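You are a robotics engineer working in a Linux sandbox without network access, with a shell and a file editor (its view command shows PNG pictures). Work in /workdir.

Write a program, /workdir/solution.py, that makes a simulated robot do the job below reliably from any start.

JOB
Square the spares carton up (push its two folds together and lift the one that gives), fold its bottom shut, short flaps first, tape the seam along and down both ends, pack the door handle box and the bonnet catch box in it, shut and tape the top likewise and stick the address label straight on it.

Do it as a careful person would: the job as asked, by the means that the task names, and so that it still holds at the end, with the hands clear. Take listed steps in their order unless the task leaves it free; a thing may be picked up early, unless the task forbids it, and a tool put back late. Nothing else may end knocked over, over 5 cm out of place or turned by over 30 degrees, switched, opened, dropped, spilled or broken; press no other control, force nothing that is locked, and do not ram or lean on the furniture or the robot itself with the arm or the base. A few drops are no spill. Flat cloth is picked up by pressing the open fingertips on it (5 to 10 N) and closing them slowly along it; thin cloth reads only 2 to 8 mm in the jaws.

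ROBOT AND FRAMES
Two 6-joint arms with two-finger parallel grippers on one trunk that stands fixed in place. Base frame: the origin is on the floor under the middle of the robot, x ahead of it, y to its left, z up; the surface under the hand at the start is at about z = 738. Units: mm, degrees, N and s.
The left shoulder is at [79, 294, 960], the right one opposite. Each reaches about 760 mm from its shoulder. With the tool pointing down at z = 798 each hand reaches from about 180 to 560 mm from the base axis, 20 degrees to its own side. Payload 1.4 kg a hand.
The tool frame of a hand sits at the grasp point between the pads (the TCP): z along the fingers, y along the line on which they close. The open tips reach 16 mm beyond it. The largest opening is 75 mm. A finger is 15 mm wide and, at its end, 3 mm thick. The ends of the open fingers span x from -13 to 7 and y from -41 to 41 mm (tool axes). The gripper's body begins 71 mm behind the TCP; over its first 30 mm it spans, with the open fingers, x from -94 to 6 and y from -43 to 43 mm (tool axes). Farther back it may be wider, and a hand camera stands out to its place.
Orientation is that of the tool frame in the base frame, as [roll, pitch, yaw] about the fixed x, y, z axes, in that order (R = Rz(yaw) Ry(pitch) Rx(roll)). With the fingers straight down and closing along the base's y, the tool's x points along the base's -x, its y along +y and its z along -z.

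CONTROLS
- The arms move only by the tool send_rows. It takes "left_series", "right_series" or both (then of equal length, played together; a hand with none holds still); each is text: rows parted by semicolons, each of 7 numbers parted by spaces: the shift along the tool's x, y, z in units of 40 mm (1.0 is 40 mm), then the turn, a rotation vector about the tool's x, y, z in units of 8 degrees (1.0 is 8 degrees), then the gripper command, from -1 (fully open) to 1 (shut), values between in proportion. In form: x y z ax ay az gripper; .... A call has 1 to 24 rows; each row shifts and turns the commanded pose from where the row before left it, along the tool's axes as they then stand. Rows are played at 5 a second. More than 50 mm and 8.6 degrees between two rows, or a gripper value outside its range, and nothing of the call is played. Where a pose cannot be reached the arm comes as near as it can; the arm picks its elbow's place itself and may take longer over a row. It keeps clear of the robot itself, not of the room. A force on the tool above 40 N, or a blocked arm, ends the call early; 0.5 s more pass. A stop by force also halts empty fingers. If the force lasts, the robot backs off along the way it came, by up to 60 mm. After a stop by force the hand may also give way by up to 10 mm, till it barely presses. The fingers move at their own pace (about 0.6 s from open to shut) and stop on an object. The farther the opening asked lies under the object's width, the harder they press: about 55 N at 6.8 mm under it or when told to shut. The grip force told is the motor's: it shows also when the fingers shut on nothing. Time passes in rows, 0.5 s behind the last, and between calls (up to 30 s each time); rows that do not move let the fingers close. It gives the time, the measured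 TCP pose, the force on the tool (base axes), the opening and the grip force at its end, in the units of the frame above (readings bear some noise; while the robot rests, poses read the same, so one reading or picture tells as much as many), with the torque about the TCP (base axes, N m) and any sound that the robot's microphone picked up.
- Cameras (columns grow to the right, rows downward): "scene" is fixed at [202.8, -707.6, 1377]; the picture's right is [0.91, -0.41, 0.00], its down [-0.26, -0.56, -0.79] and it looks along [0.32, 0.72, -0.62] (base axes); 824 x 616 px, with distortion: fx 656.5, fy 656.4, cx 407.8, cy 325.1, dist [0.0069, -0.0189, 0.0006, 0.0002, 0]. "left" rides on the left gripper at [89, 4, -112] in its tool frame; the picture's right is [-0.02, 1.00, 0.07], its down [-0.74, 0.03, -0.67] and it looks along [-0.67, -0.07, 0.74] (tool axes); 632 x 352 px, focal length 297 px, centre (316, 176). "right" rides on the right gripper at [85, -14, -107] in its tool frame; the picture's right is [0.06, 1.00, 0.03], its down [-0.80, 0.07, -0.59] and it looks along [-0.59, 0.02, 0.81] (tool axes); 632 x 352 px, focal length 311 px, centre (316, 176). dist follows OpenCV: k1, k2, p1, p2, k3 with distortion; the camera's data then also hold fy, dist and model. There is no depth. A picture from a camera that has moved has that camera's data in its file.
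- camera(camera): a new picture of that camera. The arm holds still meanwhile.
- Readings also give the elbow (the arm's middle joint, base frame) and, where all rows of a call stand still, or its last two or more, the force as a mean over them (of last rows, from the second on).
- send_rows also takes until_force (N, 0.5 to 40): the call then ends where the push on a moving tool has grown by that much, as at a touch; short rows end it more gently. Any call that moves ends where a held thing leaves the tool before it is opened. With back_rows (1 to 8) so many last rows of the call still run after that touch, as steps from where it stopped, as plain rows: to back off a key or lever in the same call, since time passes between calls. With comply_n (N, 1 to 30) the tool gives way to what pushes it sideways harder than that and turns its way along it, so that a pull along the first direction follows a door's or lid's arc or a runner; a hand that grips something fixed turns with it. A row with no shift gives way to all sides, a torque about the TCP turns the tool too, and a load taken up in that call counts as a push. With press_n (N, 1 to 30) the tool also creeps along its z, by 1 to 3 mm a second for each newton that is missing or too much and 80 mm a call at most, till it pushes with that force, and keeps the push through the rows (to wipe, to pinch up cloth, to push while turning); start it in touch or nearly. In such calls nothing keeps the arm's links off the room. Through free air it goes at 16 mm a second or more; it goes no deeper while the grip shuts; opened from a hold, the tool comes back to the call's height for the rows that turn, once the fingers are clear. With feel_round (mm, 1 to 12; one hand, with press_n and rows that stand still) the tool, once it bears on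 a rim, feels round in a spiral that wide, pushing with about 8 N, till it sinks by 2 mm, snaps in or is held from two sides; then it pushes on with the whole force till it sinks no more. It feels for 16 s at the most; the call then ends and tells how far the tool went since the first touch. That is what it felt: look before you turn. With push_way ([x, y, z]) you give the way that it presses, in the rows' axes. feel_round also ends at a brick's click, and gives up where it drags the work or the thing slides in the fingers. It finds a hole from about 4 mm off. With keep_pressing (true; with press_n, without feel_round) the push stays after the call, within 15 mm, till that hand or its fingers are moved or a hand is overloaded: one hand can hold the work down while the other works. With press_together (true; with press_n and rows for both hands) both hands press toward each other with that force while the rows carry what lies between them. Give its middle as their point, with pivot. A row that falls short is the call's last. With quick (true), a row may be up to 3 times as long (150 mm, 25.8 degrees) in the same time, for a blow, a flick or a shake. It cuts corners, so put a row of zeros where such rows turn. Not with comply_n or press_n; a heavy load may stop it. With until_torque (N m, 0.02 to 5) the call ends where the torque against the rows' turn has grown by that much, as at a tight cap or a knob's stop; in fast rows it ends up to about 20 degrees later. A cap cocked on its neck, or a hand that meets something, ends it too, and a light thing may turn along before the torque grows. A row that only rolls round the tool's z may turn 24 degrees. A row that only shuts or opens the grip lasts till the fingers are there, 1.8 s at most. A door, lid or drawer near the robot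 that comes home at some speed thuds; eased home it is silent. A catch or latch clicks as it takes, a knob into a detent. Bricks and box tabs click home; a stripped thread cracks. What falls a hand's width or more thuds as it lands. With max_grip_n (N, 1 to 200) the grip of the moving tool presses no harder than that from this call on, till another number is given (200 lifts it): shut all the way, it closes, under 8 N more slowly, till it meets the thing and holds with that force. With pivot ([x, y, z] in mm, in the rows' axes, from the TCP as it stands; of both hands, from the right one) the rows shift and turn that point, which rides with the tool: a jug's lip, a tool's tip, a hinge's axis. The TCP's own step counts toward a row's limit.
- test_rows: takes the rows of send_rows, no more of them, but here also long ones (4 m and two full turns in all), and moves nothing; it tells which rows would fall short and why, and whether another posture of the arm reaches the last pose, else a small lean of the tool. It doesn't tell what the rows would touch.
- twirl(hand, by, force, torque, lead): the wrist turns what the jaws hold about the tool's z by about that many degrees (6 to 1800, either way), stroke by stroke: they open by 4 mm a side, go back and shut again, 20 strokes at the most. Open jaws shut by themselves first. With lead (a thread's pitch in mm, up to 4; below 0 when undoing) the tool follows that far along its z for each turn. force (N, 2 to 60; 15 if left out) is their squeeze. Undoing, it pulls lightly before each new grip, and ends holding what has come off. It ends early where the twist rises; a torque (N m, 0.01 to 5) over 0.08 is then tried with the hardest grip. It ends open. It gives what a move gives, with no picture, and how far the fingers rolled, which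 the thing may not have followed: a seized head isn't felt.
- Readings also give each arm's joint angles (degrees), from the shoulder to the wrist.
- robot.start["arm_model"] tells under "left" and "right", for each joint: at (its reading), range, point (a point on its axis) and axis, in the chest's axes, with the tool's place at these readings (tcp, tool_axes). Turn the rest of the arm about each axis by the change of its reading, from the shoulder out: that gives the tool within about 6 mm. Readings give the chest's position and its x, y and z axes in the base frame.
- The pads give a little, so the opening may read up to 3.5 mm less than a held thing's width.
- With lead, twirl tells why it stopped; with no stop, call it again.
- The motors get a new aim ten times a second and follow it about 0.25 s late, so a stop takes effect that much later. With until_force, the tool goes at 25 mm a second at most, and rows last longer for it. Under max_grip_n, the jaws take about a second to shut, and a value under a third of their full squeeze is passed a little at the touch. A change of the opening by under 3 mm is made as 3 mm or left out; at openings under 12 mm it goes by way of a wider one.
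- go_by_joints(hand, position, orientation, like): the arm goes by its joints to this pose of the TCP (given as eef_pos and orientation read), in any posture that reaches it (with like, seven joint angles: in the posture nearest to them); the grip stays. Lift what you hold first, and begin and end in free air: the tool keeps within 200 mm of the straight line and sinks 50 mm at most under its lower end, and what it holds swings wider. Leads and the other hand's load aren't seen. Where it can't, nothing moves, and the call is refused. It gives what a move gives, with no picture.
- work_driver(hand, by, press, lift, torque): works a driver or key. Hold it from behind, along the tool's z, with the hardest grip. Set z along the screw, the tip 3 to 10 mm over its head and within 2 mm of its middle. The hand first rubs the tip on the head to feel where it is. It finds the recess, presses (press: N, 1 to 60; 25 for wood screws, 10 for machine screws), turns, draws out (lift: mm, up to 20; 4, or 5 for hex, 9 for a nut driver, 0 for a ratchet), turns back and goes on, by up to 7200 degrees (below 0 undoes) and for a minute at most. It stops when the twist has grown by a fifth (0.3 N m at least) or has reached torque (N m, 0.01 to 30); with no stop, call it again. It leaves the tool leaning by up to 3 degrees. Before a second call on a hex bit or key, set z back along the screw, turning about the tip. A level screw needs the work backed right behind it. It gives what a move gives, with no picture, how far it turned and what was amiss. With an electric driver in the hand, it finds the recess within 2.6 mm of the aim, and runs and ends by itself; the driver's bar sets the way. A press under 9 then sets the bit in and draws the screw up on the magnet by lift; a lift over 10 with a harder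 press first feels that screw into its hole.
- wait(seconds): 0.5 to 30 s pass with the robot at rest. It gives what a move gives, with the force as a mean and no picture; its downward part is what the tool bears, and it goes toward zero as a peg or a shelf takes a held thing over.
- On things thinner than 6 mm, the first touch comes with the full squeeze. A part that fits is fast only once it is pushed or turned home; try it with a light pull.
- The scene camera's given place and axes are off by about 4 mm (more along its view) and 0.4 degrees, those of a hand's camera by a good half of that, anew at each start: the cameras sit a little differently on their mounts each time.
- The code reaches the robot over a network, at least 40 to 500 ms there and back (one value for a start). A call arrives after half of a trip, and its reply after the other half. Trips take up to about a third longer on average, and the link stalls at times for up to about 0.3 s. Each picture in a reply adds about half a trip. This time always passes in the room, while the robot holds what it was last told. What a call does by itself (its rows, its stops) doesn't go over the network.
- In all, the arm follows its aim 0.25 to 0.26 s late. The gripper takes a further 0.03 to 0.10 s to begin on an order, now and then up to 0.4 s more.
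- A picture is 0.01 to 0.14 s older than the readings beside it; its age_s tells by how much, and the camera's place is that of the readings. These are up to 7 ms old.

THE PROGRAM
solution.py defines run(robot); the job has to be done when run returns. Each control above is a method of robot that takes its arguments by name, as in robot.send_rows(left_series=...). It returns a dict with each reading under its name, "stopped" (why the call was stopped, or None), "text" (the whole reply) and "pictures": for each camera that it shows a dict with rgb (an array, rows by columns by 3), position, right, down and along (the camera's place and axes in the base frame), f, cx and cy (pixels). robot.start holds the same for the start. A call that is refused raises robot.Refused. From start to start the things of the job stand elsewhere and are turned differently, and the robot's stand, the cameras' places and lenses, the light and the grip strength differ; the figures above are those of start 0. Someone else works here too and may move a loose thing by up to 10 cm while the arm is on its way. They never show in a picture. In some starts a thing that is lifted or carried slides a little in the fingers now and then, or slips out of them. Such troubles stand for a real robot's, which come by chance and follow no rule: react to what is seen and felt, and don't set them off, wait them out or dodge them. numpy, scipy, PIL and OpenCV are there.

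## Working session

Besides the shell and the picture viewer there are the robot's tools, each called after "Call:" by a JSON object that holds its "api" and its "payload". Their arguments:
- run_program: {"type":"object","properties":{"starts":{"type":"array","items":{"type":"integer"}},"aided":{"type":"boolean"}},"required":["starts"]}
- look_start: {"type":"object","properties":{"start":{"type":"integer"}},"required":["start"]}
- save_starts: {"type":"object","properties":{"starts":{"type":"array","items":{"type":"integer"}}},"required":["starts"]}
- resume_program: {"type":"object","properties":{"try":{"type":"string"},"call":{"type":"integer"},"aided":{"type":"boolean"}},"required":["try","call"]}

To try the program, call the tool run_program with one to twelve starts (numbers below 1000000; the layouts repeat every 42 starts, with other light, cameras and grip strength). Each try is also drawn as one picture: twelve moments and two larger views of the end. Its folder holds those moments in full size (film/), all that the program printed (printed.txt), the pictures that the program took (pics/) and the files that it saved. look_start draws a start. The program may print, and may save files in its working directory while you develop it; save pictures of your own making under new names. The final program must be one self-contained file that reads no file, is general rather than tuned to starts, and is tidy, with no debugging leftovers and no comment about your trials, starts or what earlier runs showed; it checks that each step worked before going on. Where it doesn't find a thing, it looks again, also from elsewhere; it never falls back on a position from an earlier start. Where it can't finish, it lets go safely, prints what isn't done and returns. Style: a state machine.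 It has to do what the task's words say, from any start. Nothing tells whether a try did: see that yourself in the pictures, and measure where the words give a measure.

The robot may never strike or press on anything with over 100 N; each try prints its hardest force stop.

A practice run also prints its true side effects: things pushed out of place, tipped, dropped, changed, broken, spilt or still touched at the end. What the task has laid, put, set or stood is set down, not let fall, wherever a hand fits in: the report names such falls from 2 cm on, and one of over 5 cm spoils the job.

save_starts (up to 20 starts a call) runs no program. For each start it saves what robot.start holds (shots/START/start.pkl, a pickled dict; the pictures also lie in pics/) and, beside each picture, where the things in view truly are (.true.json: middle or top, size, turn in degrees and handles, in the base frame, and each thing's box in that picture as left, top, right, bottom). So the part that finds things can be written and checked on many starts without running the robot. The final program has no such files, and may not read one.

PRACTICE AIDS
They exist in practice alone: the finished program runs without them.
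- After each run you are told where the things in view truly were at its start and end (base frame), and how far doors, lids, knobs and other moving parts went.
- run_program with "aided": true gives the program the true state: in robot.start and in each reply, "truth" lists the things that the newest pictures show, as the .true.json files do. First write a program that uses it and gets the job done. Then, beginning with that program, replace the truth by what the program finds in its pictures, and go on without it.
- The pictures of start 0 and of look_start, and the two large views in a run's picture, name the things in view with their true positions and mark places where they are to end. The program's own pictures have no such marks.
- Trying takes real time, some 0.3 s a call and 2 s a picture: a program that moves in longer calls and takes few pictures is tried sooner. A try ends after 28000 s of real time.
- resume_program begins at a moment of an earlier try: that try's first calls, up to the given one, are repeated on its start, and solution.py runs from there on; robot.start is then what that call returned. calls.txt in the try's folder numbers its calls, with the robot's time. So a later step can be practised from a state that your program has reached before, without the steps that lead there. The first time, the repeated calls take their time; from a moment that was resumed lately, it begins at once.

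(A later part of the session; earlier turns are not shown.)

```bash
cd /workdir && cat src/rig.py
```

```text
# ---------------------------------------------------------------- moving the arms
# A way is a list of stations. A station is a true tool pose, or such a pose and the force
# with which the tool is to push there; the soft joints are sent that much beyond the pose.

NO_PUSH = np.zeros(3)
TRUNK = [block(np.eye(4), (-200, -438, 0), (168, 438, 860)),
         block(np.eye(4), (-100, -50, 0), (10, 50, 2000))]


class Trouble(Exception):
    """A step cannot go on as planned."""


class NoRoom(Trouble):
    """A move was not begun, because it is out of reach or something is in its way."""


def other_hand(hand):
    return HANDS[hand == "left"]


def with_push(station):
    return station if isinstance(station, tuple) else (station, NO_PUSH)


def poses_of(way):
    return np.array([with_push(station)[0] for station in way])


class Arm:
    """One arm: where it is read, where it truly aims, and what it holds."""

    def __init__(self, hand, reply):
        self.hand = hand
        self.offsets = np.zeros(6)          # true joint angles less the read ones
        self.read_joints, self.push = np.zeros(6), NO_PUSH
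        self.take(None)
        self.read(reply)
        self.opening = self.width
        self.rest_here()

    def read(self, reply):
        turn = Rotation.from_euler("xyz", reply[self.hand + "_orientation"], degrees=True)
        self.reading = pose(reply[self.hand + "_eef_pos"], turn.as_matrix())
        q = joints_for(self.hand, self.reading)[0]
        q += droop(self.hand, q, self.load(q, self.push))
        q[0] = np.clip(self.read_joints[0], q[0] - PLAY[0], q[0] + PLAY[0])
        self.read_joints = q
        self.width = reply[self.hand + "_width"]

    def rest_here(self):
        self.command, self.joints = self.reading, self.read_joints + self.offsets
        self.push, self.trim = NO_PUSH, np.zeros(6)

    def take(self, thing, grip=None):
        """Notes what the hand holds, by which grip, and from which point it then pushes."""
        self.thing, self.grip, self.held, self.point = thing, grip, (), TIP
        if thing:
            balls = thing.balls()
            self.held = np.c_[apply(inv(grip), balls[:, :3]), balls[:, 3]]
            self.point = apply(inv(grip), thing.point)

    @property
    def aim(self):
        return link_frames(self.hand, self.joints)[-1]

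    @property
    def place(self):
        return link_frames(self.hand, self.read_joints + self.offsets)[-1]

    @property
    def busy(self):
        return bool(self.thing or self.push.any())

    @property
    def holds(self):
        return bool(self.thing) and abs(self.width + 1 - self.thing.girth) < 7

    @property
    def lag(self):
        """From where the point that pushes is, to where it should be."""
        return apply(self.aim, self.point) - apply(self.place, self.point)

    def balls(self):
        return arm_balls(self.hand, self.joints, self.width, self.held)

    def sweeps(self, way):
        """The balls of the arm at all stations of a way."""
        centres, radii = arm_balls(self.hand, self.solve(poses_of(way))[0], self.width, self.held)
        return centres.reshape(-1, 3), np.tile(radii, len(way))

    def solve(self, poses):
        q, margin = joints_for(self.hand, poses)
        read = q - self.offsets
        return q, np.minimum(margin, np.minimum(read - JOINT_LOW, JOINT_HIGH - read).min(-1))

    def takes(self, postures, poses):
        """Whether the arm takes just these postures for their poses, with room to spare."""
        q, margin = self.solve(poses)
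        return (np.abs(q - postures).max(-1) < 1) & (margin > 6)

    def load(self, q, push):
        """The motors' torque for a push and for the weight of what is held."""
        tool = link_frames(self.hand, q)[-1]
        torque = jacobian(self.hand, q, apply(tool, self.point))[:, :3] @ push
        if self.thing:
            balance = apply(tool @ inv(self.grip), self.thing.balance)
            torque += jacobian(self.hand, q, balance)[:, 2] * self.thing.weight
        return torque

    def command_for(self, q, push):
        load = self.load(q, push)
        q = q - self.offsets - droop(self.hand, q, load) + self.trim + np.degrees(load / STIFFNESS)
        return link_frames(self.hand, np.clip(q, JOINT_LOW + 0.3, JOINT_HIGH - 0.3))[-1]


class Rig:
    """Plans and plays the moves of both arms."""

    def __init__(self, robot):
        self.robot = robot
        self.arms = {hand: Arm(hand, robot.start) for hand in HANDS}
        self.sounds = ""

    def note(self, reply):
        for arm in self.arms.values():
            arm.read(reply)
        self.sounds += str(reply.get("heard") or "")
        return reply

    def wait(self, seconds):
        self.note(self.robot.wait(seconds=seconds))

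    def play(self, rows, **options):
        """Plays rows of (joint angles, push, command) for one hand or both."""
        for first in range(0, len(next(iter(rows.values()))), 24):
            series = {}
            for hand in rows:
                arm, lines = self.arms[hand], []
                for arm.joints, arm.push, command in rows[hand][first:first + 24]:
                    step, arm.command = inv(arm.command) @ command, command
                    grip = np.clip(1 - arm.opening / 37.5, -1, 1)
                    numbers = [*step[:3, 3] / 40, *to_rotvec(step[:3, :3]) / 8, grip]
                    lines.append(" ".join(f"{n:.5f}" for n in numbers))
                series[hand + "_series"] = "; ".join(lines)
            reply = self.note(self.robot.send_rows(**series, **options))
            lost = [h for h in rows if reply["stopped"] or f"{h} hand out of reach" in reply["text"]]
            for hand in lost:
                self.arms[hand].rest_here()
            if lost:
                raise Trouble(reply["stopped"] or "a pose was out of reach")

    def rows_along(self, legs, step, turn):
        """Cuts legs into rows; a leg gives, for each hand, joint angles and push at t in 0..1."""
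        rows = {hand: [] for hand in legs[0]}
        last = {hand: self.arms[hand].command for hand in rows}
        for leg in legs:
            count = 1
            for hand, at in leg.items():
                point = pose(self.arms[hand].point)
                far, turned = apart(*[link_frames(hand, at(t)[0])[-1] @ point for t in (0, 1)])
                pushed = np.linalg.norm(at(1)[1] - at(0)[1])
                count = max(count, math.ceil(max(far / step, turned / turn, pushed / 2)))
            while True:
                new = {hand: [(*s, self.arms[hand].command_for(*s))
                              for s in map(at, np.linspace(0, 1, count + 1)[1:])]
                       for hand, at in leg.items()}
                steps = [apart(a, b) for hand in new for a, b in
                         itertools.pairwise([last[hand]] + [row[2] for row in new[hand]])]
                if np.all(np.max(steps, 0) < (48, 8.4)):
                    break
                count += 1 + count // 3
                if count > 300:
                    raise Trouble("the arm cannot follow that way")
            for hand in rows:
                rows[hand] += new[hand]
                last[hand] = new[hand][-1][2]
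        return rows

    def follow(self, step=20, turn=6, **ways):
        """Takes the hands straight from station to station, in step with each other."""
        def line(arm, a, b):
            point = pose(arm.point)

            def at(t):
                q, margin = arm.solve(blend(a[0] @ point, b[0] @ point, t) @ inv(point))
                if margin < -4:
                    raise NoRoom(f"the {arm.hand} hand cannot reach that pose")
                return q, a[1] + t * (b[1] - a[1])
            return at

        legs = [{} for _ in range(max(map(len, ways.values())))]
        for hand, way in ways.items():
            arm = self.arms[hand]
            way = [(arm.aim, arm.push)] + [with_push(s) for s in way + way[-1:] * len(legs)]
            for leg, (a, b) in zip(legs, itertools.pairwise(way)):
                leg[hand] = line(arm, a, b)
        self.play(self.rows_along(legs, step, turn))

    def go(self, step=20, turn=6, **stations):
        self.follow(step, turn, **{hand: [station] for hand, station in stations.items()})

    def jaws(self, squeeze=200, **openings):
        rows = {}
        for hand, opening in openings.items():
            arm = self.arms[hand]
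            arm.opening = opening
            rows[hand] = [(arm.joints, arm.push, arm.command)]
        self.play(rows, max_grip_n=squeeze)

    def settle(self, hand):
        """Takes out, in free air, what friction leaves between aim and place."""
        arm = self.arms[hand]
        arm.trim = arm.trim + np.clip(arm.joints - arm.read_joints - arm.offsets, -2, 2)
        self.go(**{hand: arm.aim})

    def track(self, hand, way):
        """Rolls along a surface, and takes out at each station how far the hand has strayed."""
        arm = self.arms[hand]
        for T, push in way:
            self.go(8, 4, **{hand: (T, push)})
            normal = push / max(np.linalg.norm(push), 0.5)
            given = normal * (arm.lag @ normal)
            if np.linalg.norm(arm.lag - given) > 45:
                raise Trouble(f"the {hand} hand has strayed from its way")
            strayed = arm.solve(shifted(T, -given))[0] - arm.read_joints - arm.offsets
            arm.trim = arm.trim + 0.7 * np.clip(strayed, -2.5, 2.5)

    def realign(self, hand):
        """Makes the robot's commanded pose agree with the one that is kept here."""
        arm = self.arms[hand]
        turn = Rotation.from_matrix(arm.command[:3, :3]).as_euler("xyz", degrees=True)
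        with suppress(self.robot.Refused):
            self.note(self.robot.go_by_joints(hand=hand, position=arm.command[:3, 3].tolist(),
                                              orientation=turn.tolist()))

    def steer(self, stations, squeeze):
        """Brings what both hands squeeze along a direction on to its place against friction."""
        lead = {hand: np.zeros(3) for hand in stations}
        for _ in range(2):
            miss = {hand: (self.arms[hand].lag - lead[hand]) * (1, 1, 0) for hand in stations}
            common = sum(miss.values()) @ squeeze / 2
            for hand in stations:
                lead[hand] += 0.7 * (miss[hand] + (common - miss[hand] @ squeeze) * squeeze)
            self.go(8, **{hand: (shifted(T, lead[hand]), push) for hand, (T, push) in stations.items()})

    def clearance(self, hand, q, blocks, opening, held, other, touching=False):
        """The least gap of each posture; with touching, the fingertips are left out."""
        balls = arm_balls(hand, q, opening, held)
        gaps = gaps_to_blocks(balls, blocks + TRUNK)
        upper, lower = [(balls[0][..., part, :], balls[1][part])
                        for part in (slice(0, 4), slice(10, None))]
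        gap = np.minimum(gaps[..., 1:-4 if touching else None].min(-1),
                         gap_between(upper, lower) - 10)
        return gap if other is None else np.minimum(gap, gap_between(balls, other) - 15)

    def rate(self, hand, poses, blocks, opening=0, held=(), other=None):
        """For each row of poses, the least room that it leaves, in mm or in degrees of a joint."""
        q, room = self.arms[hand].solve(poses)
        room = room.min(-1)
        near = room > -5
        if near.any():
            gap = self.clearance(hand, q[near], blocks, opening, held, other, touching=True)
            room[near] = np.minimum(room[near], gap.min(-1))
        return room

    def choose(self, hand, make, options, blocks, cost=lambda *option: 0, **carried):
        """Of all combinations of options, the one for which make gives the best way."""
        options = list(itertools.product(*options))
        room = self.rate(hand, np.array([poses_of(make(*o)) for o in options]), blocks, **carried)
        merit = 4 * np.minimum(room, 10) + 20 * np.minimum(room, 2) - [cost(*o) for o in options]
        if room[merit.argmax()] < -3:
            raise NoRoom(f"the {hand} hand has no room for that")
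        return options[merit.argmax()]

    def swing(self, hand, postures):
        """Takes an arm straight by its joints through some postures."""
        def line(a, b):
            return {hand: lambda t: (a + t * (b - a), NO_PUSH)}

        arm = self.arms[hand]
        arm.trim = np.zeros(6)
        legs = [line(a, b) for a, b in itertools.pairwise([arm.joints, *postures])]
        self.play(self.rows_along(legs, *((25, 6) if arm.thing else (40, 8))))

    def travel(self, hand, goal, blocks):
        """Takes a hand through free air, by way of up to two other postures."""
        arm, other = self.arms[hand], self.arms[other_hand(hand)].balls()
        start, (end, margin) = arm.joints, arm.solve(with_push(goal)[0])
        if margin < -3:
            raise NoRoom(f"the {hand} hand cannot reach that pose")

        def gap(q):
            return self.clearance(hand, q, blocks, max(arm.width, arm.opening), arm.held, other)

        def free(a, b):
            t = np.linspace(0, 1, 4 + int(np.abs(b - a).max() / 2.5))
            gaps = gap(a + t[:, None] * (b - a))
            return np.all(gaps >= np.minimum(12, np.minimum(gaps[0] - 2 + 40 * t,
                                                            gaps[-1] + 38 - 40 * t)))

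        if free(start, end):
            return self.swing(hand, [end])
        random = np.random.default_rng(0)
        vias = (start + (end - start) * np.clip(random.uniform(-0.5, 1.5, (1500, 1)), 0, 1)
                + random.normal(size=(1500, 6)) * random.uniform(4, 35, (1500, 1)))
        vias = np.clip(vias, JOINT_LOW + 14, JOINT_HIGH - 14)
        vias = vias[arm.takes(vias, link_frames(hand, vias)[-1]) & (gap(vias) > 20)]
        vias = vias[np.argsort(sum(np.linalg.norm(vias - q, axis=1) for q in (start, end)))]
        firsts, lasts = [], []
        for via in vias[:400]:
            out, back = free(start, via), free(via, end)
            if out and back:
                return self.swing(hand, [via, end])
            firsts += [via] if out else []
            lasts += [via] if back else []
        for a, b in itertools.product(firsts[:40], lasts[:40]):
            if free(a, b):
                return self.swing(hand, [a, b, end])
        raise NoRoom(f"the {hand} hand finds no free way")
```

```bash
cd /workdir && cat src/kin.py src/ways.py
```

```text
import copy
import itertools
import math
from collections import Counter
from contextlib import suppress
from functools import partial

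import cv2
import numpy as np
from scipy.optimize import minimize
from scipy.sparse import coo_matrix
from scipy.sparse.csgraph import connected_components
from scipy.spatial.transform import Rotation

HANDS = ("left", "right")
X, Y, Z = np.eye(3)


# ---------------------------------------------------------------- geometry

def vec(*values):
    return np.array(values, float)


def cos(degrees):
    return np.cos(np.radians(degrees))


def sin(degrees):
    return np.sin(np.radians(degrees))


def unit(v):
    return np.asarray(v, float) / np.linalg.norm(v, axis=-1, keepdims=True)


def rot(axis, degrees):
    """Rotation matrix about an axis."""
    x, y, z = unit(axis)
    k = np.array([[0, -z, y], [z, 0, -x], [-y, x, 0]])
    a = np.radians(degrees)[..., None, None]
    return np.eye(3) + np.sin(a) * k + (1 - np.cos(a)) * (k @ k)


def from_rotvec(degrees):
    angle = np.linalg.norm(degrees)
    return rot(degrees, angle) if angle > 1e-9 else np.eye(3)


def to_rotvec(R):
    return Rotation.from_matrix(R).as_rotvec(degrees=True)


def pose(p=(0, 0, 0), R=np.eye(3)):
    T = np.zeros(np.broadcast_shapes(np.shape(p)[:-1], R.shape[:-2]) + (4, 4))
    T[..., :3, :3], T[..., :3, 3], T[..., 3, 3] = R, p, 1
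    return T


def level(x, y, z, yaw):
    """A pose that is turned about the vertical alone."""
    return pose(vec(x, y, z), rot(Z, yaw))


def inv(T):
    return pose(-T[:3, :3].T @ T[:3, 3], T[:3, :3].T)


def apply(T, points):
    shift = T[..., None, :3, 3] if T.ndim > 2 and np.ndim(points) > 1 else T[..., :3, 3]
    return np.asarray(points, float) @ np.swapaxes(T[..., :3, :3], -1, -2) + shift


def axes(z, x):
    """The orientation with this z axis whose x axis is nearest to x."""
    z, y = unit(z), unit(np.cross(z, x))
    return np.stack([np.cross(y, z), y, z], -1)


def shifted(T, shift):
    return pose(T[:3, 3] + shift, T[:3, :3])


def blend(A, B, t):
    turn = to_rotvec(A[:3, :3].T @ B[:3, :3])
    return pose(A[:3, 3] + t * (B[:3, 3] - A[:3, 3]), A[:3, :3] @ from_rotvec(t * turn))


def apart(A, B):
    """Distance (mm) and angle (degrees) between two poses."""
    return (np.linalg.norm(A[:3, 3] - B[:3, 3]),
            np.linalg.norm(to_rotvec(A[:3, :3].T @ B[:3, :3])))


def wrap(degrees, period=360):
    return (degrees + period / 2) % period - period / 2


def heading(v):
    return math.degrees(math.atan2(v[1], v[0]))


# ---------------------------------------------------------------- arm kinematics
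# Joints, alike for both arms: base yaw, shoulder, elbow, wrist pitch, wrist yaw, roll.

BASE = {"left": vec(60, 300, 960), "right": vec(60, -300, 960)}
JOINT_AXES = (Z, Y, Y, Y, X, -Z)
JOINT_ZERO = vec(0, 0, 90, 90, 0, 0)
LINKS = (vec(20, 0, 0), vec(0, 0, 264), vec(245, 0, 60), vec(0, 0, -74), vec(0, 0, 0),
         vec(-44, 0, -166.3))
TOOL_DOWN = np.diag([-1.0, 1.0, -1.0])
JOINT_LOW = vec(-145, -88, 22, -88, -88, -118)
JOINT_HIGH = vec(145, 118, 175, 88, 88, 118)
STIFFNESS = vec(80, 80, 80, 10, 10, 10)     # N m per radian
FLEX = vec(0, .07, .05, .3, .3, 0)          # degrees per N m that the readings do not show
PLAY = vec(.08, 0, 0, .25, .2, 0)           # degrees, likewise
LINK_WEIGHTS = vec(0, 13, 9, 4.5, 3.5, 6)
LINK_MIDDLES = ((0, 0, 0), (0, 0, 130), (120, 0, 55), (40, 0, -50), (0, 0, -20), (0, 0, -70))
TIP = vec(-3, 0, 16)


def tip_at(point, R):
    """The tool pose that puts the end of the fingers at a point."""
    return pose(point - R @ TIP, R)


def link_frames(hand, q):
    """The frame of each link at its joint, and last the tool's, for one posture or many."""
    q = np.asarray(q, float) - JOINT_ZERO
    p, R, frames = BASE[hand], np.eye(3), []
    for i, (axis, link) in enumerate(zip(JOINT_AXES, LINKS)):
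        R = R @ rot(axis, q[..., i])
        frames.append(pose(p, R))
        p = p + R @ link
    return frames + [pose(p, R @ TOOL_DOWN)]


def joints_for(hand, T):
    """Elbow-up joint angles of tool poses, and their least distance from a limit."""
    R = T[..., :3, :3] @ TOOL_DOWN
    x, y, z = np.moveaxis(T[..., :3, 3] - R @ LINKS[5] - BASE[hand], -1, 0)
    base = np.arctan2(y, x)
    R = rot(Z, -np.degrees(base)) @ R
    side = np.arcsin(np.clip(-R[..., 1, 2], -1, 1))
    pitch = np.arctan2(R[..., 0, 2], R[..., 2, 2])
    roll = -np.arctan2(R[..., 1, 0], R[..., 1, 1])
    out, up = np.hypot(x, y) - 20 + 74 * np.sin(pitch), z + 74 * np.cos(pitch)
    fore, span = math.hypot(245, 60), np.hypot(out, up)
    bend = np.arccos(np.clip((span ** 2 - 264 ** 2 - fore ** 2) / (2 * 264 * fore), -1, 1))
    shoulder = np.arctan2(out, up) - np.arctan2(fore * np.sin(bend), 264 + fore * np.cos(bend))
    elbow = bend + math.atan2(60, 245)
    q = wrap(np.degrees(np.stack([base, shoulder, elbow, pitch + np.pi - shoulder - elbow,
                                  side, roll], -1)))
    margin = np.minimum(q - JOINT_LOW, JOINT_HIGH - q).min(-1)
    return q, np.min([margin, 264 + fore - 3 - span, (np.hypot(x, y) - 70) / 2], 0)


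def jacobian(hand, q, point):
    """Motion of a point of the tool (m per radian) and its turn, for each joint."""
    frames = link_frames(hand, q)
    turn = np.array([F[:3, :3] @ a for F, a in zip(frames, JOINT_AXES)])
    arm = np.array([point - F[:3, 3] for F in frames[:6]]) / 1000
    return np.hstack([np.cross(turn, arm), turn])


def droop(hand, q, load=0):
    """How far the arm's own weight and a load on the motors bend each joint beyond its reading."""
    frames = link_frames(hand, q)
    middles = np.array([apply(F, middle) for F, middle in zip(frames, LINK_MIDDLES)])
    torque = np.array([LINK_WEIGHTS[i:] @ (middles[i:] - F[:3, 3]) @ np.cross(F[:3, :3] @ axis, Z)
                       for i, (F, axis) in enumerate(zip(frames, JOINT_AXES))]) / 1000 - load
    return FLEX * torque + PLAY * np.tanh(torque / 0.1)


# ---------------------------------------------------------------- clearance
# An arm is a set of balls (x, y, z, radius) on its links; the room is a set of blocks.

LINK_BALLS = {
    1: [(0, 0, 0, 55), (0, 0, 100, 40), (0, 0, 180, 40)],
    2: [(0, 0, 0, 50), (60, 0, 55, 40), (120, 0, 60, 32), (180, 0, 60, 32)],
    3: [(0, 0, 0, 44), (50, 0, -30, 30), (72, 0, -74, 40)],
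    6: [(-44, 0, -166, 42), (-44, 0, -130, 38), (-68, 20, -90, 27), (-68, -20, -90, 27),
        (-20, 20, -90, 27), (-20, -20, -90, 27), (20, 0, -115, 14), (55, 0, -115, 14),
        (92, 0, -118, 24)]}
FINGER_BALLS = np.array([(-82, 2, -54, 13), (-52, 2, -48, 14), (-8, 2, -48, 15), (-28, 2, -30, 13),
                         (-6, 2, -12, 11), (-3, 1, 10, 5)])


def arm_balls(hand, q, opening, held=()):
    """The balls of an arm; the fingertips come last, after those of what it holds."""
    frames = link_frames(hand, q)
    fingers = np.repeat(FINGER_BALLS + vec(0, opening / 2, 0, 0), 2, 0)
    fingers[::2, 1] *= -1
    groups = list(LINK_BALLS.items()) + [(6, np.vstack([np.reshape(held, (-1, 4)), fingers]))]
    centres = np.concatenate([apply(frames[i], np.array(b)[:, :3]) for i, b in groups], -2)
    return centres, np.concatenate([np.array(b)[:, 3] for _, b in groups])


def block(frame, low, high):
    """A block that spans from low to high in a frame."""
    low, high = vec(*low), vec(*high)
    return frame @ pose((low + high) / 2), np.abs(high - low) / 2


def gaps_to_blocks(balls, blocks):
    centres, radii = balls
    gap = np.full(centres.shape[:-1], 999.0)
    for frame, half in blocks:
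        beyond = np.abs((centres - frame[:3, 3]) @ frame[:3, :3]) - half
        gap = np.minimum(gap, np.linalg.norm(np.maximum(beyond, 0), axis=-1)
                         + np.minimum(beyond.max(-1), 0))
    return gap - radii


def gap_between(a, b):
    distance = np.linalg.norm(a[0][..., :, None, :] - b[0][..., None, :, :], axis=-1)
    return (distance - a[1][:, None] - b[1]).min((-1, -2))


# ---------------------------------------------------------------- ways of the hands
# Edges have frames like the flaps' hinges: x along the edge, y outward, z up.

EITHER = (1, -1)
OUTWARD = {"left": -1, "right": 1}          # each hand's end of the carton, along its x


def stance(side, tilt, lean=0, twist=0):
    """A hand over an edge: its camera toward side * x, tilted outward, leaning toward x."""
    return rot(Z, twist) @ rot(X, -tilt) @ rot(Y, lean) @ axes(-Z, side * X)


def touch(frame, turn, point, push=NO_PUSH):
    """The station with the fingertips at a point; turn, point and push are given in the frame."""
    return frame @ tip_at(vec(*point), turn), frame[:3, :3] @ vec(*push)


def reaching(hand, point, pitch, roll):
    """A hand over a point, its fingers pitched away from its shoulder."""
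    return rot(Z, heading(point - BASE[hand])) @ rot(Y, -pitch) @ TOOL_DOWN @ rot(Z, roll)


def dragging_way(hand, points, press, pitch, roll):
    """Presses the fingertips on the first point, draws them along the others and lifts them."""
    def at(point, up=0, push=0):
        return tip_at(point + Z * up, reaching(hand, points[0], pitch, roll)), -Z * push

    return [at(points[0], 35), at(points[0]), *[at(point, 0, press) for point in points],
            at(points[-1]), at(points[-1], 35)]


DRAGGING = ((10, 20, 30, 40, 50, 60, 68), (0, 45, -45))


def squaring_way(carton, hand, side, tilt, twist):
    """Both folds are pushed together; the left one stays down, the right one is led up and over."""
    base = carton.frame @ pose(-75 * cos(carton.skew) * X)
    turn = rot(Z, -90 * OUTWARD[hand]) @ stance(side, tilt, twist=twist)
    foot = vec(-103, 0, 8)

    def at(angle, squeeze, down=0):
        fold = vec(105 + 150 * cos(angle), 0, 6 + 150 * sin(angle))
        push = unit(fold - foot) * squeeze
        return (foot, push - 2 * Z) if hand == "left" else (fold, -push - down * Z)

    out = OUTWARD[hand] * X
    first = foot if hand == "left" else at(carton.skew - 1, 0)[0] + 2 * X
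    down = -2 * Z * (first[2] < 20)
    way = [(first + 20 * out + 40 * Z,), (first + 20 * out,), (first + 20 * out, down), (first, down),
           (first, 1.5 * down - 8 * out * (carton.skew < 20))]
    for angle, *push in ((6, 8), (9, 16), (20, 16), (30, 11), (45, 6), (60, 4), (75, 3), (90, 3),
                         (100, 2, 1), (110, 1, 2), (112, 0, 3)):
        way.append(at(angle, *push) if angle > carton.skew else way[-1])
    if hand == "left":
        way += [(foot + vec(-30, 0, 15),)] + [(foot + vec(-120, 0, 110),)] * 7
    else:
        way += [at(angle, 0, down) for angle, down in
                ((112, 3), (112, 3), (125, 3), (140, 3), (125, 2), (110, 1), (100, 0))]
        way.append((way[-1][0] + vec(80, 0, 30),))
    return [touch(base, turn, *station) for station in way]


SQUARING = (EITHER, (39, 48, 54), range(-30, 31, 15))
OVERFOLDED = 20                             # so many stations of that way lead to the farthest fold


def flap_grip(x, side, lean, fold=0, depth=50):
    """A hand that holds a flap by its faces, in the frame of the hinge."""
    return pose(R=rot(X, fold)) @ pose((x, CARD / 2, depth), stance(side, 0, lean))


def standing_way(carton, goal, side, lean):
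    """The lying tube is taken by its upper bottom flap and stood on its top flaps."""
    hinge, upright = carton.walls()["back"][0], goal @ pose(127 * Z)
    enter = carton.hinge("back") @ pose(flap_grip(-15, side, lean, -8)[:3, 3], stance(side, 25, lean))
    way = [shifted(blend(carton.tube, upright, t), Z * up) @ hinge @ flap_grip(-15, side, lean, -bend)
           for t, up, bend in ((0, 0, 25), (.15, 25, 25), (.3, 42, 25), (.5, 48, 15), (.75, 38, 8),
                               (1, 12, 3), (1, 0, 0))]
    return [enter @ pose(-70 * Z), enter, *way, way[-1] @ pose(-60 * Z)]


STANDING = (EITHER, (-50, -42, -35, -27, -20))


def clamp(hand, frame, turn, across, height, gap=0, squeeze=0):
    """The station of a hand's tips on its end wall of a carton that stands in the frame."""
    end = OUTWARD[hand]
    return touch(frame, rot(Z, -90 * end) @ turn, (end * (111 + gap), across, height),
                 (-end * squeeze, 0, 0.04 * squeeze))


CLAMPING = (EITHER, (35, 45), (-35, -25, -15, 15, 25, 35))


def sliding_way(carton, goal, hand, *option):
    at = partial(clamp, hand, turn=stance(*option), across=0, height=carton.middle[2] - carton.z + 20)
    return [at(carton.frame, gap=25), at(carton.frame), at(carton.frame, squeeze=7),
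            at(goal, squeeze=7), at(goal), at(goal, gap=25)]


def turning_way(carton, hand, *option):
    """Lifted by two points below its middle, the carton swings over; it is rolled on to its base."""
    path = [(-18, 91, 25), (-18, 91)] + [(across, height, 0, 9) for across, height in (
        (-18, 91), (-8, 105), (-8, 118), (-18, 128), (-28, 140), (-45, 143), (-45, 128), (-20, 124),
        (10, 112), (40, 96), (50, 88))] + [(50, 88), (50, 88, 30)]
    return [clamp(hand, carton.frame, stance(*option), *station) for station in path]


def creasing_way(hinge, force, backs, *option):
    """One hand pushes a flap in, while the other backs the opposite wall."""
    path = [(30, 52, 0, 0), (7, 52, 0, 0), (-9, 52, .8, .15), (-22, 50, .8, .4)]
    path += [(7 * cos(a) - 57 * sin(a), 57 * cos(a) + 7 * sin(a), cos(a), sin(a) + 0.3 * (a == 90))
             for a in (45, 60, 75, 90)] + [(-50, 30, 0, 0), (-30, 55, 0, 0), (30, 55, 0, 0)]
    if backs:
        path = [(max(out, 7), -15, inward, 0) for out, _, inward, _ in path]
    return [touch(hinge, stance(*option), (0, out, up), (0, -force * inward, -force * down))
            for out, up, inward, down in path]


CREASING = (EITHER, (35,), range(-30, 31, 5))
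CREASED = 8


def overfolding_way(hinge, side, tilt):
    """The tips push a short flap far into the carton, so that it stays about level."""
    return [touch(hinge, stance(side, max(tilt, 36 - a / 4), 3 * side),
                  (36 * side, 6 * cos(a) - 52 * sin(a), 52 * cos(a) + 6 * sin(a)),
                  -force * vec(0, cos(min(a, 130)), sin(min(a, 130))))
            for a, force in ((10, 0), (40, 0), (70, 3), (90, 5), (115, 5), (135, 5), (148, 6), (120, 3),
                             (90, 0), (50, 0), (10, 0))]


def tucking_way(hinge, lean):
    """The far long flap is taken by its end and bent in over the short flaps."""
    way = [hinge @ flap_grip(-82, -1, lean, fold, 56) for fold in (0, 20, 40, 62, 35)]
    return ([way[0] @ pose(-55 * Z), way[0]] + [(T, -3 * Z) for T in way[1:4]]
            + [way[4], way[4] @ pose(-60 * Z)])


def pinning_way(hinge, tilt):
    """The open fingers hold both short flaps down."""
    return [touch(hinge, rot(X, tilt) @ axes(-Z, -Y), (6, -102, up), -Z * down)
            for up, down in ((105, 0), (30, 0), (-5, 3))]


def box_grip(box, side, pitch):
    """A hand that holds a box across its width, near its top, in the box's frame."""
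    return pose(Z * (box.size[2] - 7), rot(Z, 90 - 90 * side) @ rot(Y, -pitch) @ TOOL_DOWN)


def packing_way(carton, box, lane, end, pitch, lean):
    """A box goes down the middle of the carton and then aside, the hand leaning clear of the wall."""
    def at(x, y, z, pitch, lean):
        return carton.frame @ pose((end * x, lane * y, z + box.size[2] + 1), rot(X, lean)
                                   @ rot(Z, 90 - 90 * end) @ rot(Y, -pitch) @ TOOL_DOWN)

    aside = 63 - box.size[1] / 2
    return [at(-10, 0, 212, pitch, lean), at(-10, 0, 150, 0.7 * pitch, 0.7 * lean),
            at(-6, 0, 95, 3 + 0.3 * pitch, 0.3 * lean), at(10, 10, 62, 8, 6 * lane),
            at(12, 0.7 * aside, 33, 6, 13 * lane), at(12, aside, 8, 6, 19 * lane)]


PACKING = (EITHER, (0, 16, 32), (-15, 0, 15, 25))


def gun_grip(side, pitch):
    """A hand on the gun's handle, in the gun's frame; with side -1 its camera faces the nose."""
    return pose((-64, -17, 26), rot(Y, -pitch) @ TOOL_DOWN @ rot(Z, 90 - 90 * side))


TAPING_GRIP = gun_grip(-1, 24)


def taping_way(top, grip, path):
    """Stations for the roller: along the seam, height, the handle's slope, and the push."""
    way = []
    for along, up, slope, push in path:
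        turn = axes(-Y, X * cos(slope) - Z * sin(slope))
        inward = -Z if up > 10 else -np.sign(along) * top[:3, 0]
        way.append((top @ pose(vec(along, 0, up) - turn @ Gun.point, turn) @ grip, push * inward))
    return way


TAPE_APPROACH = [(150, 70, 75, 0), (150, -20, 84, 0), (135, -54, 87, 0)]
TAPE_UP = [(121, -54, 87, 2), (121, -54, 87, 5), (121, -36, 87, 5), (121, -18, 87, 4.5),
           (121, -6, 86, 2.5), (119, 7, 84, 1), (107, 17, 84, 0.2), (100, 12.5, 85, 2),
           (94, 12.5, 85, 7),
           *[(along, 12.5, 85, 9) for along in (82, 64, 46, 28)]]
TAPE_ALONG = [(28 - 19 * i, 12.5, 85 - 7 * i, 9 - i / 3) for i in range(7)]
TAPE_DOWN = [(-95, 12.5, 42, 4), (-104, 12.5, 42, 1.5), (-117, 10.5, 42, 0.2), (-122, -8, 42, 1),
             (-121, -14, 42, 3.5), *[(-121, up, 42, 5) for up in (-27, -41, -55)]]
TAPE_CUT = [(-121, -57, 52, 5), (-123, -58, 61, 5), (-126, -59, 70, 5)]
TAPE_LEAVE = [(-150, -57, 60, 0), (-155, 45, 50, 0)]


def shutting_way(top, lean):
    """The open fingers press both long flaps down near the left end."""
    return [touch(top, rot(Y, -lean) @ TOOL_DOWN, (along, 0, up), -Z * down) for along, up, down in (
        (-65, 100, 0), (-65, 45, 0), (-65, 35, 8), (-65, 15, 14), (-65, 0, 16), (-70, 10, 0),
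        (-90, 50, 0))]


def pressing_way(top, point, force, bearing, tilt, roll):
    """Shut fingers come down on a point of the top."""
    turn = stance(1, tilt, twist=bearing) @ rot(Z, roll)
    return [touch(top, turn, (*point, up), -Z * down) for up, down in ((28, 0), (3, 0), (3, force))]


PRESSING = (range(0, 360, 15), (25, 40, 55, 65), range(0, 360, 45))


def label_grip(side, pitch, slant):
    """A hand that holds the label by its free end, in a frame there with y along the label."""
    return pose((0, 2, 0), rot(Z, slant) @ rot(X, -pitch) @ axes(Y, side * X))


def peeling_way(feeder, grip):
    at = feeder.frame @ pose(feeder.label_end) @ grip
    back = -unit(at[:3, 2] * (1, 1, 0))
    return ([shifted(at, 45 * back + 15 * Z), shifted(at, 25 * back), at]
            + [shifted(at, up * Z - out * feeder.frame[:3, 1])
               for out, up in ((10, 3), (30, 12), (50, 35), (70, 90))])


def labelling_way(top, grip, end, lane):
    at = top @ level(-56 * end, 36 * lane, 0, -90 * end) @ pose(R=rot(X, -3)) @ grip
    return [shifted(at, up * Z) for up in (105, 67, 13)] + [shifted(at, 16 * Z - 40 * end * top[:3, 0])]
```

```bash
cd /workdir && cat src/things.py
```

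```text
# ---------------------------------------------------------------- the things of the job
# A thing is drawn as a list of parts, each the corners of a convex solid and its colour. It
# is found by changing its values till that drawing fits the pictures best.

CUBE = np.array(list(itertools.product((-1, 1), repeat=3)))


def slab(low, high):
    return np.where(CUBE < 0, vec(*low), vec(*high))


def drum(x, y, radius, low, high):
    return np.array([(x + radius * cos(a), y + radius * sin(a), z)
                     for a in range(0, 360, 15) for z in (low, high)])


class Thing:
    """Something that stands on the bench; its frame lies on the bench top."""

    name, size = "", (0, 0, 0)
    sure = 0.5                              # the likeness from which it counts as found
    weight, squeeze = 0, 200                # N
    lift, stand_off = 60, 140               # how high it is carried; how far aside it is looked at from
    balance = point = vec(0, 0, 20)         # its centre of gravity, and where it bears on the work

    def __init__(self):
        self.x, self.y, self.z, self.yaw = 450.0, -200.0, 740.0, 0.0

    @property
    def frame(self):
        return level(self.x, self.y, self.z, self.yaw)

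    @property
    def middle(self):
        return apply(self.frame, Z * self.size[2] / 2)

    def put(self, frame):
        self.x, self.y, self.z, self.yaw = *frame[:3, 3], heading(frame[:3, 0])

    def blocks(self):
        x, y, z = self.size
        return [block(self.frame, (-x / 2, -y / 2, 0), (x / 2, y / 2, z))]

    def balls(self):
        """Balls that fill the thing, in its frame."""
        x, y, z = self.size
        return np.array([(a, 0, z / 2, 0.55 * y) for a in np.linspace(0.4 * y - x / 2, x / 2 - 0.4 * y, 4)])

    def parts(self):
        raise NotImplementedError

    def sketch(self):
        """The parts by which it is told from above."""
        return self.parts()

    def support(self, views):
        """The sum of what the pictures show under the drawing, and the area of it in view."""
        frame = self.frame
        parts = [(apply(frame, corners), colour) for corners, colour in self.parts()]
        colours = sorted({colour for _, colour in parts})
        total = area = 0
        for view in views:
            pixels = [view.pixels(corners) for corners, _ in parts]
            low, high = [np.clip(end, 0, view.free.shape[::-1]).astype(int)
                         for end in (np.vstack(pixels).min(0), np.vstack(pixels).max(0) + 2)]
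            if np.any(high <= low) or min(view.depths(c).min() for c, _ in parts) < 10:
                continue
            window = np.s_[low[1]:high[1], low[0]:high[0]]
            drawing = np.zeros((high - low)[::-1], np.uint8)
            for corners, (_, colour) in zip(pixels, parts):
                paint(drawing, corners - low, colours.index(colour) + 1)
            for number, colour in enumerate(colours, 1):
                total += view.shows[colour][window][drawing == number].sum() / 100
            area += np.count_nonzero(drawing * view.free[window])
        return total, area

    def likeness(self, views):
        total, area = self.support(views)
        return total / (area + 100)

    def clearest(self, views, count=10):
        return sorted(views, key=lambda view: -self.support([view])[0])[:count]

    def refine(self, views, **steps):
        """Fits the named values, beginning with steps of the given sizes."""
        def misfit(values):
            vars(self).update(zip(steps, values * sizes))
            return -self.support(views)[0]

        sizes = vec(*steps.values())
        values = np.array([getattr(self, name) for name in steps]) / sizes
        for scale in (1, -0.6, 0.3):
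            simplex = values + scale * np.eye(len(steps) + 1)[:, 1:]
            values = minimize(misfit, values, method="Nelder-Mead", options={
                "initial_simplex": simplex, "xatol": 0.03, "fatol": np.inf}).x
        misfit(values)

    def fit(self, views):
        self.refine(views, x=6, y=6, yaw=4)

    def follow(self, views, bench, reach, others):
        """Finds the thing at or within reach of its last place, and tells whether it is sure."""
        here, elsewhere = copy.copy(self), copy.copy(self)
        here.fit(views)
        if here.likeness(views) < 0.85:
            elsewhere.search(views, reach, others)
            elsewhere.put(bench.at(elsewhere.x, elsewhere.y, elsewhere.yaw))
            elsewhere.fit(views)
            if elsewhere.support(views)[0] > 1.05 * max(here.support(views)[0], 0):
                here = elsewhere
        found = here.likeness(here.clearest(views, 2)) > self.sure
        if found:
            vars(self).update(vars(here))
        return found

    def search(self, views, reach, others=()):
        """Tries every place within reach of the last one, and every turn, in a view from above."""
        grid = np.moveaxis(np.mgrid[-reach:reach:5.0, -reach:reach:5.0, :1][..., 0], 0, -1)
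        grid += self.frame[:3, 3]
        parts, charts = self.sketch(), []
        for corners, colour in parts:
            points = grid + Z * corners[:, 2].max()
            charts.append(sum(view.sample(view.shows[colour], points) / 100 for view in views)
                          / (0.3 + sum(view.sample(view.free, points) for view in views)))
        taken = gaps_to_blocks((grid + Z * 15, 8), others) < 0
        best = -np.inf
        for yaw in range(0, 360, 6):
            drawing, score = np.zeros((101, 101), np.uint8), -9.0 * taken
            for number, (corners, _) in enumerate(parts, 1):
                paint(drawing, (corners @ rot(Z, yaw).T)[:, 1::-1] / 5 + 50, number)
            for number, chart in enumerate(charts, 1):
                part = np.float32(drawing == number)
                rim = cv2.dilate(part, np.ones((7, 7))) - part
                score += cv2.filter2D(chart, -1, part / part.sum() - 0.7 * rim / rim.sum(),
                                      borderType=cv2.BORDER_CONSTANT)
            if score.max() > best:
                best = score.max()
                self.put(level(*grid.reshape(-1, 3)[score.argmax()], yaw))


class SmallBox(Thing):
    """A coloured box with a white band along its top."""

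    sure, weight, squeeze = 0.15, 1.5, 20

    def __init__(self, name, colour, length, proportions):
        super().__init__()
        self.name, self.colour, self.length, self.proportions = name, colour, length, proportions

    @property
    def size(self):
        return self.length * vec(1, *self.proportions)

    @property
    def girth(self):
        return self.size[1]

    def parts(self):
        return [(slab((-.5, -.5, 0), (.5, .5, 1)) * self.size, "some " + self.colour),
                (slab((-.48, -.42, 1), (.48, -.02, 1)) * self.size, "any")]

    def search(self, views, reach, others=()):
        def merit(frame):
            self.put(frame)
            return self.support(views)[0]

        super().search(views, reach, others)
        self.put(max([self.frame @ level(x, y, 0, yaw) for x in (-15, 0, 15)
                      for y in range(-49, 50, 7) for yaw in (0, 180)], key=merit))


class Feeder(Thing):
    """The feeder with the label, whose free end points along -y."""

    name, size, sure = "address label", (120, 118, 75), 0.35
    label_end = vec(0, -83, 75)

    def blocks(self):
        return super().blocks() + [block(self.frame, (-38, -83, 0), (38, 0, 75))]

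    def parts(self):
        return [(slab((-59, -51, 0), (59, 58, 73)), "dark"),
                (slab((-38, -83, 75), (38, 31, 75)), "pale")]


class Leaflet(Thing):
    """A printed board that leans back; it is found from the places of spots on it."""

    name, size = "leaflet", (420, 193, 265)
    board = pose((0, -96, 0), rot(X, 60))

    def __init__(self, spots, bench):
        super().__init__()
        heights = spots[:, 2] - np.c_[spots[:, :2], np.ones(len(spots))] @ bench.plane
        raised = (heights > 25) & (heights < 280) & (gaps_to_blocks((spots, 15), bench.beyond()) > 0)
        spots, heights, most = spots[raised], heights[raised], 0
        for yaw in range(-180, 0):
            along, depth, _ = (spots @ rot(Z, yaw)).T
            depth = depth - heights * cos(60) / sin(60) + 96
            agree = np.abs(depth - depth[:, None]) < 6
            if agree.sum(1).max(initial=0) > most:
                on = agree[agree.sum(1).argmax()]
                middle = np.percentile(along[on], (1, 99)).mean() + 6, depth[on].mean(), 0
                self.put(bench.at(*(rot(Z, yaw) @ middle)[:2], yaw))
                most = on.sum()
        if most < 30:
            raise Trouble("the leaflet was not found")

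    def parts(self):
        return [(apply(self.board, slab((-210, 0, 0), (210, 305, 0))), "pale")]

    def blocks(self):
        return [block(self.frame @ self.board, (-215, 0, -20), (215, 310, 5)),
                block(self.frame, (-215, -80, 0), (215, 100, 40))]


class Gun(Thing):
    """The tape gun on its side: x runs along the handle to the nose, the roll lies toward y."""

    name, size, sure = "tape gun", (307, 125, 58), 0.4
    weight, balance, point, girth = 4.5, vec(10, 0, 29), vec(141, -50, 29), 22
    lift, stand_off = 25, 30

    def parts(self):
        return [(slab((-153, -27, 18), (-33, -7, 42)), "bluish"), (drum(26, 7, 54, 5, 53), "card"),
                (drum(26, 7, 38, 54, 54), "any"), (drum(26, 7, 36, 54, 54), "bluish")]

    def blocks(self):
        return [block(self.frame, (-154, -28, 0), (0, -6, 44)), block(self.frame, (-30, -48, 0), (82, 62, 58)),
                block(self.frame, (82, -63, 0), (154, 20, 58))]

    def balls(self):
        return np.array([(26 + 30 * cos(a), 7 + 30 * sin(a), 29, 30) for a in range(0, 360, 60)]
                        + [(141, -50, 15, 15), (141, -50, 43, 15), (110, -15, 29, 29)]
                        + [(x, -17, 29, 17) for x in (-60, -100, -140)])


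class HeldGun(Gun):
    """The gun in a hand; it may have slid along its handle, or swung between the pads."""

    def __init__(self, tool, grip):
        super().__init__()
        self.tool, self.first_grip, self.slid, self.swung = tool, grip, 0.0, 0.0

    @property
    def grip(self):
        return pose(self.slid * X) @ self.first_grip @ pose(R=rot(Y, self.swung))

    @property
    def frame(self):
        return self.tool @ inv(self.grip)

    def parts(self):
        return [(slab((100, -50, -5), (175, -50, 63)), "no tape"),
                (np.vstack([drum(141, -50, 10, 5, 53), drum(110, -40, 12, 5, 53)]), "some tape")]

    def sight(self, view):
        """Fits both values to a view along the seam, and tells whether the roller was seen."""
        def merit(name, value):
            setattr(self, name, value)
            return self.support([view])[0]

        for _ in range(2):
            self.swung = max(np.arange(-20, 20, 0.3), key=partial(merit, "swung"))
            self.slid = max(np.arange(-35, 35.0), key=partial(merit, "slid"))
        return self.support([view])[0] > 100


SIDES = ("right", "back", "left", "front")
CARD, FLAP = 3.4, 76.5


class Carton(Thing):
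    """A tube of 210 by 150 mm inside, with x along its length. Lying, its top points along y.
    Standing, each side names the angle by which its upper flap is folded in."""

    name, sure = "carton", 0.7

    def __init__(self):
        super().__init__()
        self.lying, self.skew, self.lower = True, 2.0, 0
        self.right = self.back = self.left = self.front = 0.0

    @property
    def tube(self):
        """The frame in the middle of the tube, with z toward the end that is worked on."""
        if self.lying:
            return self.frame @ pose(Z * (CARD + 75 * sin(self.skew)), rot(X, 90))
        return self.frame @ pose(Z * (54.5 if self.lower else 127))

    @property
    def middle(self):
        return self.tube[:3, 3]

    @property
    def top(self):
        return self.tube @ pose(54 * Z)

    def walls(self):
        """For each side, in the tube's frame: the hinge of its flap (x along it, y outward,
        z up), half its length and half its height."""
        across, out = vec(cos(self.skew), sin(self.skew), 0), vec(sin(self.skew), -cos(self.skew), 0)
        places = [(105 * X, out, 75, 46.7), (75 * across, Y, 105, 50.6)]
        places += [(-middle, -outward, *sizes) for middle, outward, *sizes in places]
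        return {side: (level(*middle[:2], height, heading(outward) - 90), length, height)
                for side, (middle, outward, length, height) in zip(SIDES, places)}

    def hinge(self, side):
        return self.tube @ self.walls()[side][0]

    def panels(self, tube):
        """The blocks of the upper flap, the wall and the lower flap of each side."""
        panels = []
        for side, (hinge, length, height) in self.walls().items():
            hinge, flap = tube @ hinge, ((2.5 - length, 0, 0), (length - 2.5, CARD, FLAP))
            under = pose(-2 * height * Z, rot(Y, 180) @ rot(X, self.lower))
            panels += [block(hinge @ pose(R=rot(X, getattr(self, side))), *flap),
                       block(hinge, (-length, 0, -2 * height), (length, CARD, 0)),
                       block(hinge @ under, *flap)]
        return panels

    def blocks(self):
        return self.panels(self.tube)

    def parts(self):
        return [(apply(frame, CUBE * half), "card")
                for frame, half in self.panels(inv(self.frame) @ self.tube)]

    def sketch(self):
        if self.skew < 20:
            return [(slab((-180, -126, 0), (180, 126, 10)), "card"),
                    (slab((25, -6, 12), (125, 20, 12)), "ink")]
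        return [(slab((-108, -78, 0), (108, 78, 100)), "card")]

    def edge_support(self, views, side):
        """How well the pictures show the edges of a flap where other panels do not hide them."""
        panels = self.blocks()
        frame, half = panels.pop(3 * SIDES.index(side))
        ends = [((-1, 1), (1, 1), 16), ((-1, -.4), (-1, 1), 5), ((1, -.4), (1, 1), 5)]
        rim = [np.linspace((a[0], y, a[1]), (b[0], y, b[1]), n) for a, b, n in ends for y in (-1, 1)]
        points = apply(frame, np.vstack(rim) * half)
        along = np.vstack([np.gradient(line, axis=0) for line in rim]) @ frame[:3, :3].T
        frames, halves = np.array([inv(f) for f, _ in panels]), np.array([[h] for _, h in panels])
        total = 0
        for view in views:
            start = apply(frames, points)
            sight = apply(frames, view.place[None, :3, 3]) - start + 1e-9
            near, far = np.sort([(-halves - start) / sight, (halves - start) / sight], 0)
            hidden = np.any(np.maximum(near.max(-1), 0.01) < far.min(-1), 0)
            x, y = unit(view.pixels(points + along) - view.pixels(points) + 1e-9).T
            across, down = view.sample(view.slopes, points[None])[0].T
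            edge = np.clip((np.abs(across * y - down * x) - np.abs(across * x + down * y)) / 0.07, 0, 1)
            total += (edge - 0.25) @ (view.sample(view.free, points[None])[0] * ~hidden)
        return total

    def read_flaps(self, views):
        for side in SIDES:
            angles, merits = np.arange(-18.0, 115, 3), []
            for angle in angles:
                setattr(self, side, angle)
                merits.append(self.support(views)[0] / 60 + self.edge_support(views, side))
            setattr(self, side, angles[np.argmax(merits)])

    def open_to(self, skew):
        """Opens the lying tube about its lower wall."""
        self.put(self.frame @ pose(75 * (cos(skew) - cos(self.skew)) * X))
        self.skew = skew

    def search(self, views, reach, others=()):
        yaw = self.yaw
        super().search(views, reach, others)
        if self.skew >= 20:
            self.yaw = yaw

    def fit(self, views):
        def merit(skew):
            self.open_to(skew)
            return self.support(views)[0]

        if self.lying:
            self.open_to(max((2.0, 30.0, 55.0, 85.0), key=merit))
        self.refine(views, x=15, y=15, yaw=6)
        if self.skew >= 20:
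            for _ in range(2):
                self.read_flaps(views)
                self.refine(views, x=5, y=5, yaw=3, skew=4)


class Bench:
    """The bench of 1100 by 800 mm. Its frame lies at the front corner by the side wall, with x
    toward the back wall."""

    def __init__(self, views, z):
        self.plane = vec(0, 0, z)
        grid = np.moveaxis(np.mgrid[-1400:1400:4.0, -1400:1400:4.0, z:z + 0.5][..., 0], 0, -1)
        total, count = 0, 1
        for view in views:
            seen = cv2.erode(view.sample(view.free, grid), np.ones((3, 3)))[..., None] > 0.99
            shade = view.sample(np.log(view.rgb.mean(2) + 18), grid)
            total, count = total + seen * np.dstack(np.gradient(shade)), count + seen
        best = -np.inf
        for yaw in range(-65, 30):
            turn = cv2.getRotationMatrix2D((350, 350), -yaw, 1)
            inward, sideways = np.moveaxis(
                cv2.warpAffine(total / count, turn, (700, 700)) @ rot(Z, yaw)[:2, :2], -1, 0)
            front, back = [np.cumsum(np.clip((sign * inward - 2 * abs(sideways)) / 0.1, 0, 1), 1)
                           for sign in (1, -1)]
            side = np.cumsum(np.clip((abs(sideways) - 2 * abs(inward)) / 0.05, 0, 1), 0)
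            front, back, side = [cv2.dilate(edge, np.ones((3, 3))) + edge for edge in (
                front[:, 275:] - front[:, :-275], back[:, 275:] - back[:, :-275],
                side[200:] - side[:-200])]
            score = front[:-200] + back[200:] + side[:, 275:] + side[:, :-275]
            if score.max() > best:
                best, (i, j) = score.max(), np.unravel_index(score.argmax(), score.shape)
                self.frame = level(*rot(Z, yaw) @ grid[i, j + 275], yaw)

    def level_with(self, things):
        """Lays the top through the feet of some things."""
        feet = np.array([thing.frame[:3, 3] for thing in things])
        spread = feet - feet.mean(0)
        slope = np.linalg.solve(spread[:, :2].T @ spread[:, :2] + 150 ** 2 * np.eye(2),
                                spread[:, :2].T @ spread[:, 2])
        self.plane = np.r_[slope, feet.mean(0) @ np.r_[-slope, 1]]

    def at(self, x, y, yaw=0):
        return level(x, y, self.plane @ (x, y, 1), yaw)

    def places(self, xs, ys, yaws):
        return np.array([self.at(*place) for place in itertools.product(xs, ys, yaws)])

    def beyond(self):
        """Blocks that fill the room around the top."""
        return [block(self.frame, (x - 2000, y - 2000, -500), (x + 2000, y + 2000, 500))
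                for x, y in ((-2000, 0), (2800, 0), (0, 2000), (0, -3100))]

    def blocks(self):
        top = pose(Z * self.plane[2], axes(np.r_[-self.plane[:2], 1], X))
        return [block(top, (-500, -1500, -700), (1500, 1500, 0)),
                block(self.frame, (60, -10, -700), (900, 200, 1500)),
                block(self.frame, (790, -2000, -700), (1000, 200, 1500))]
```

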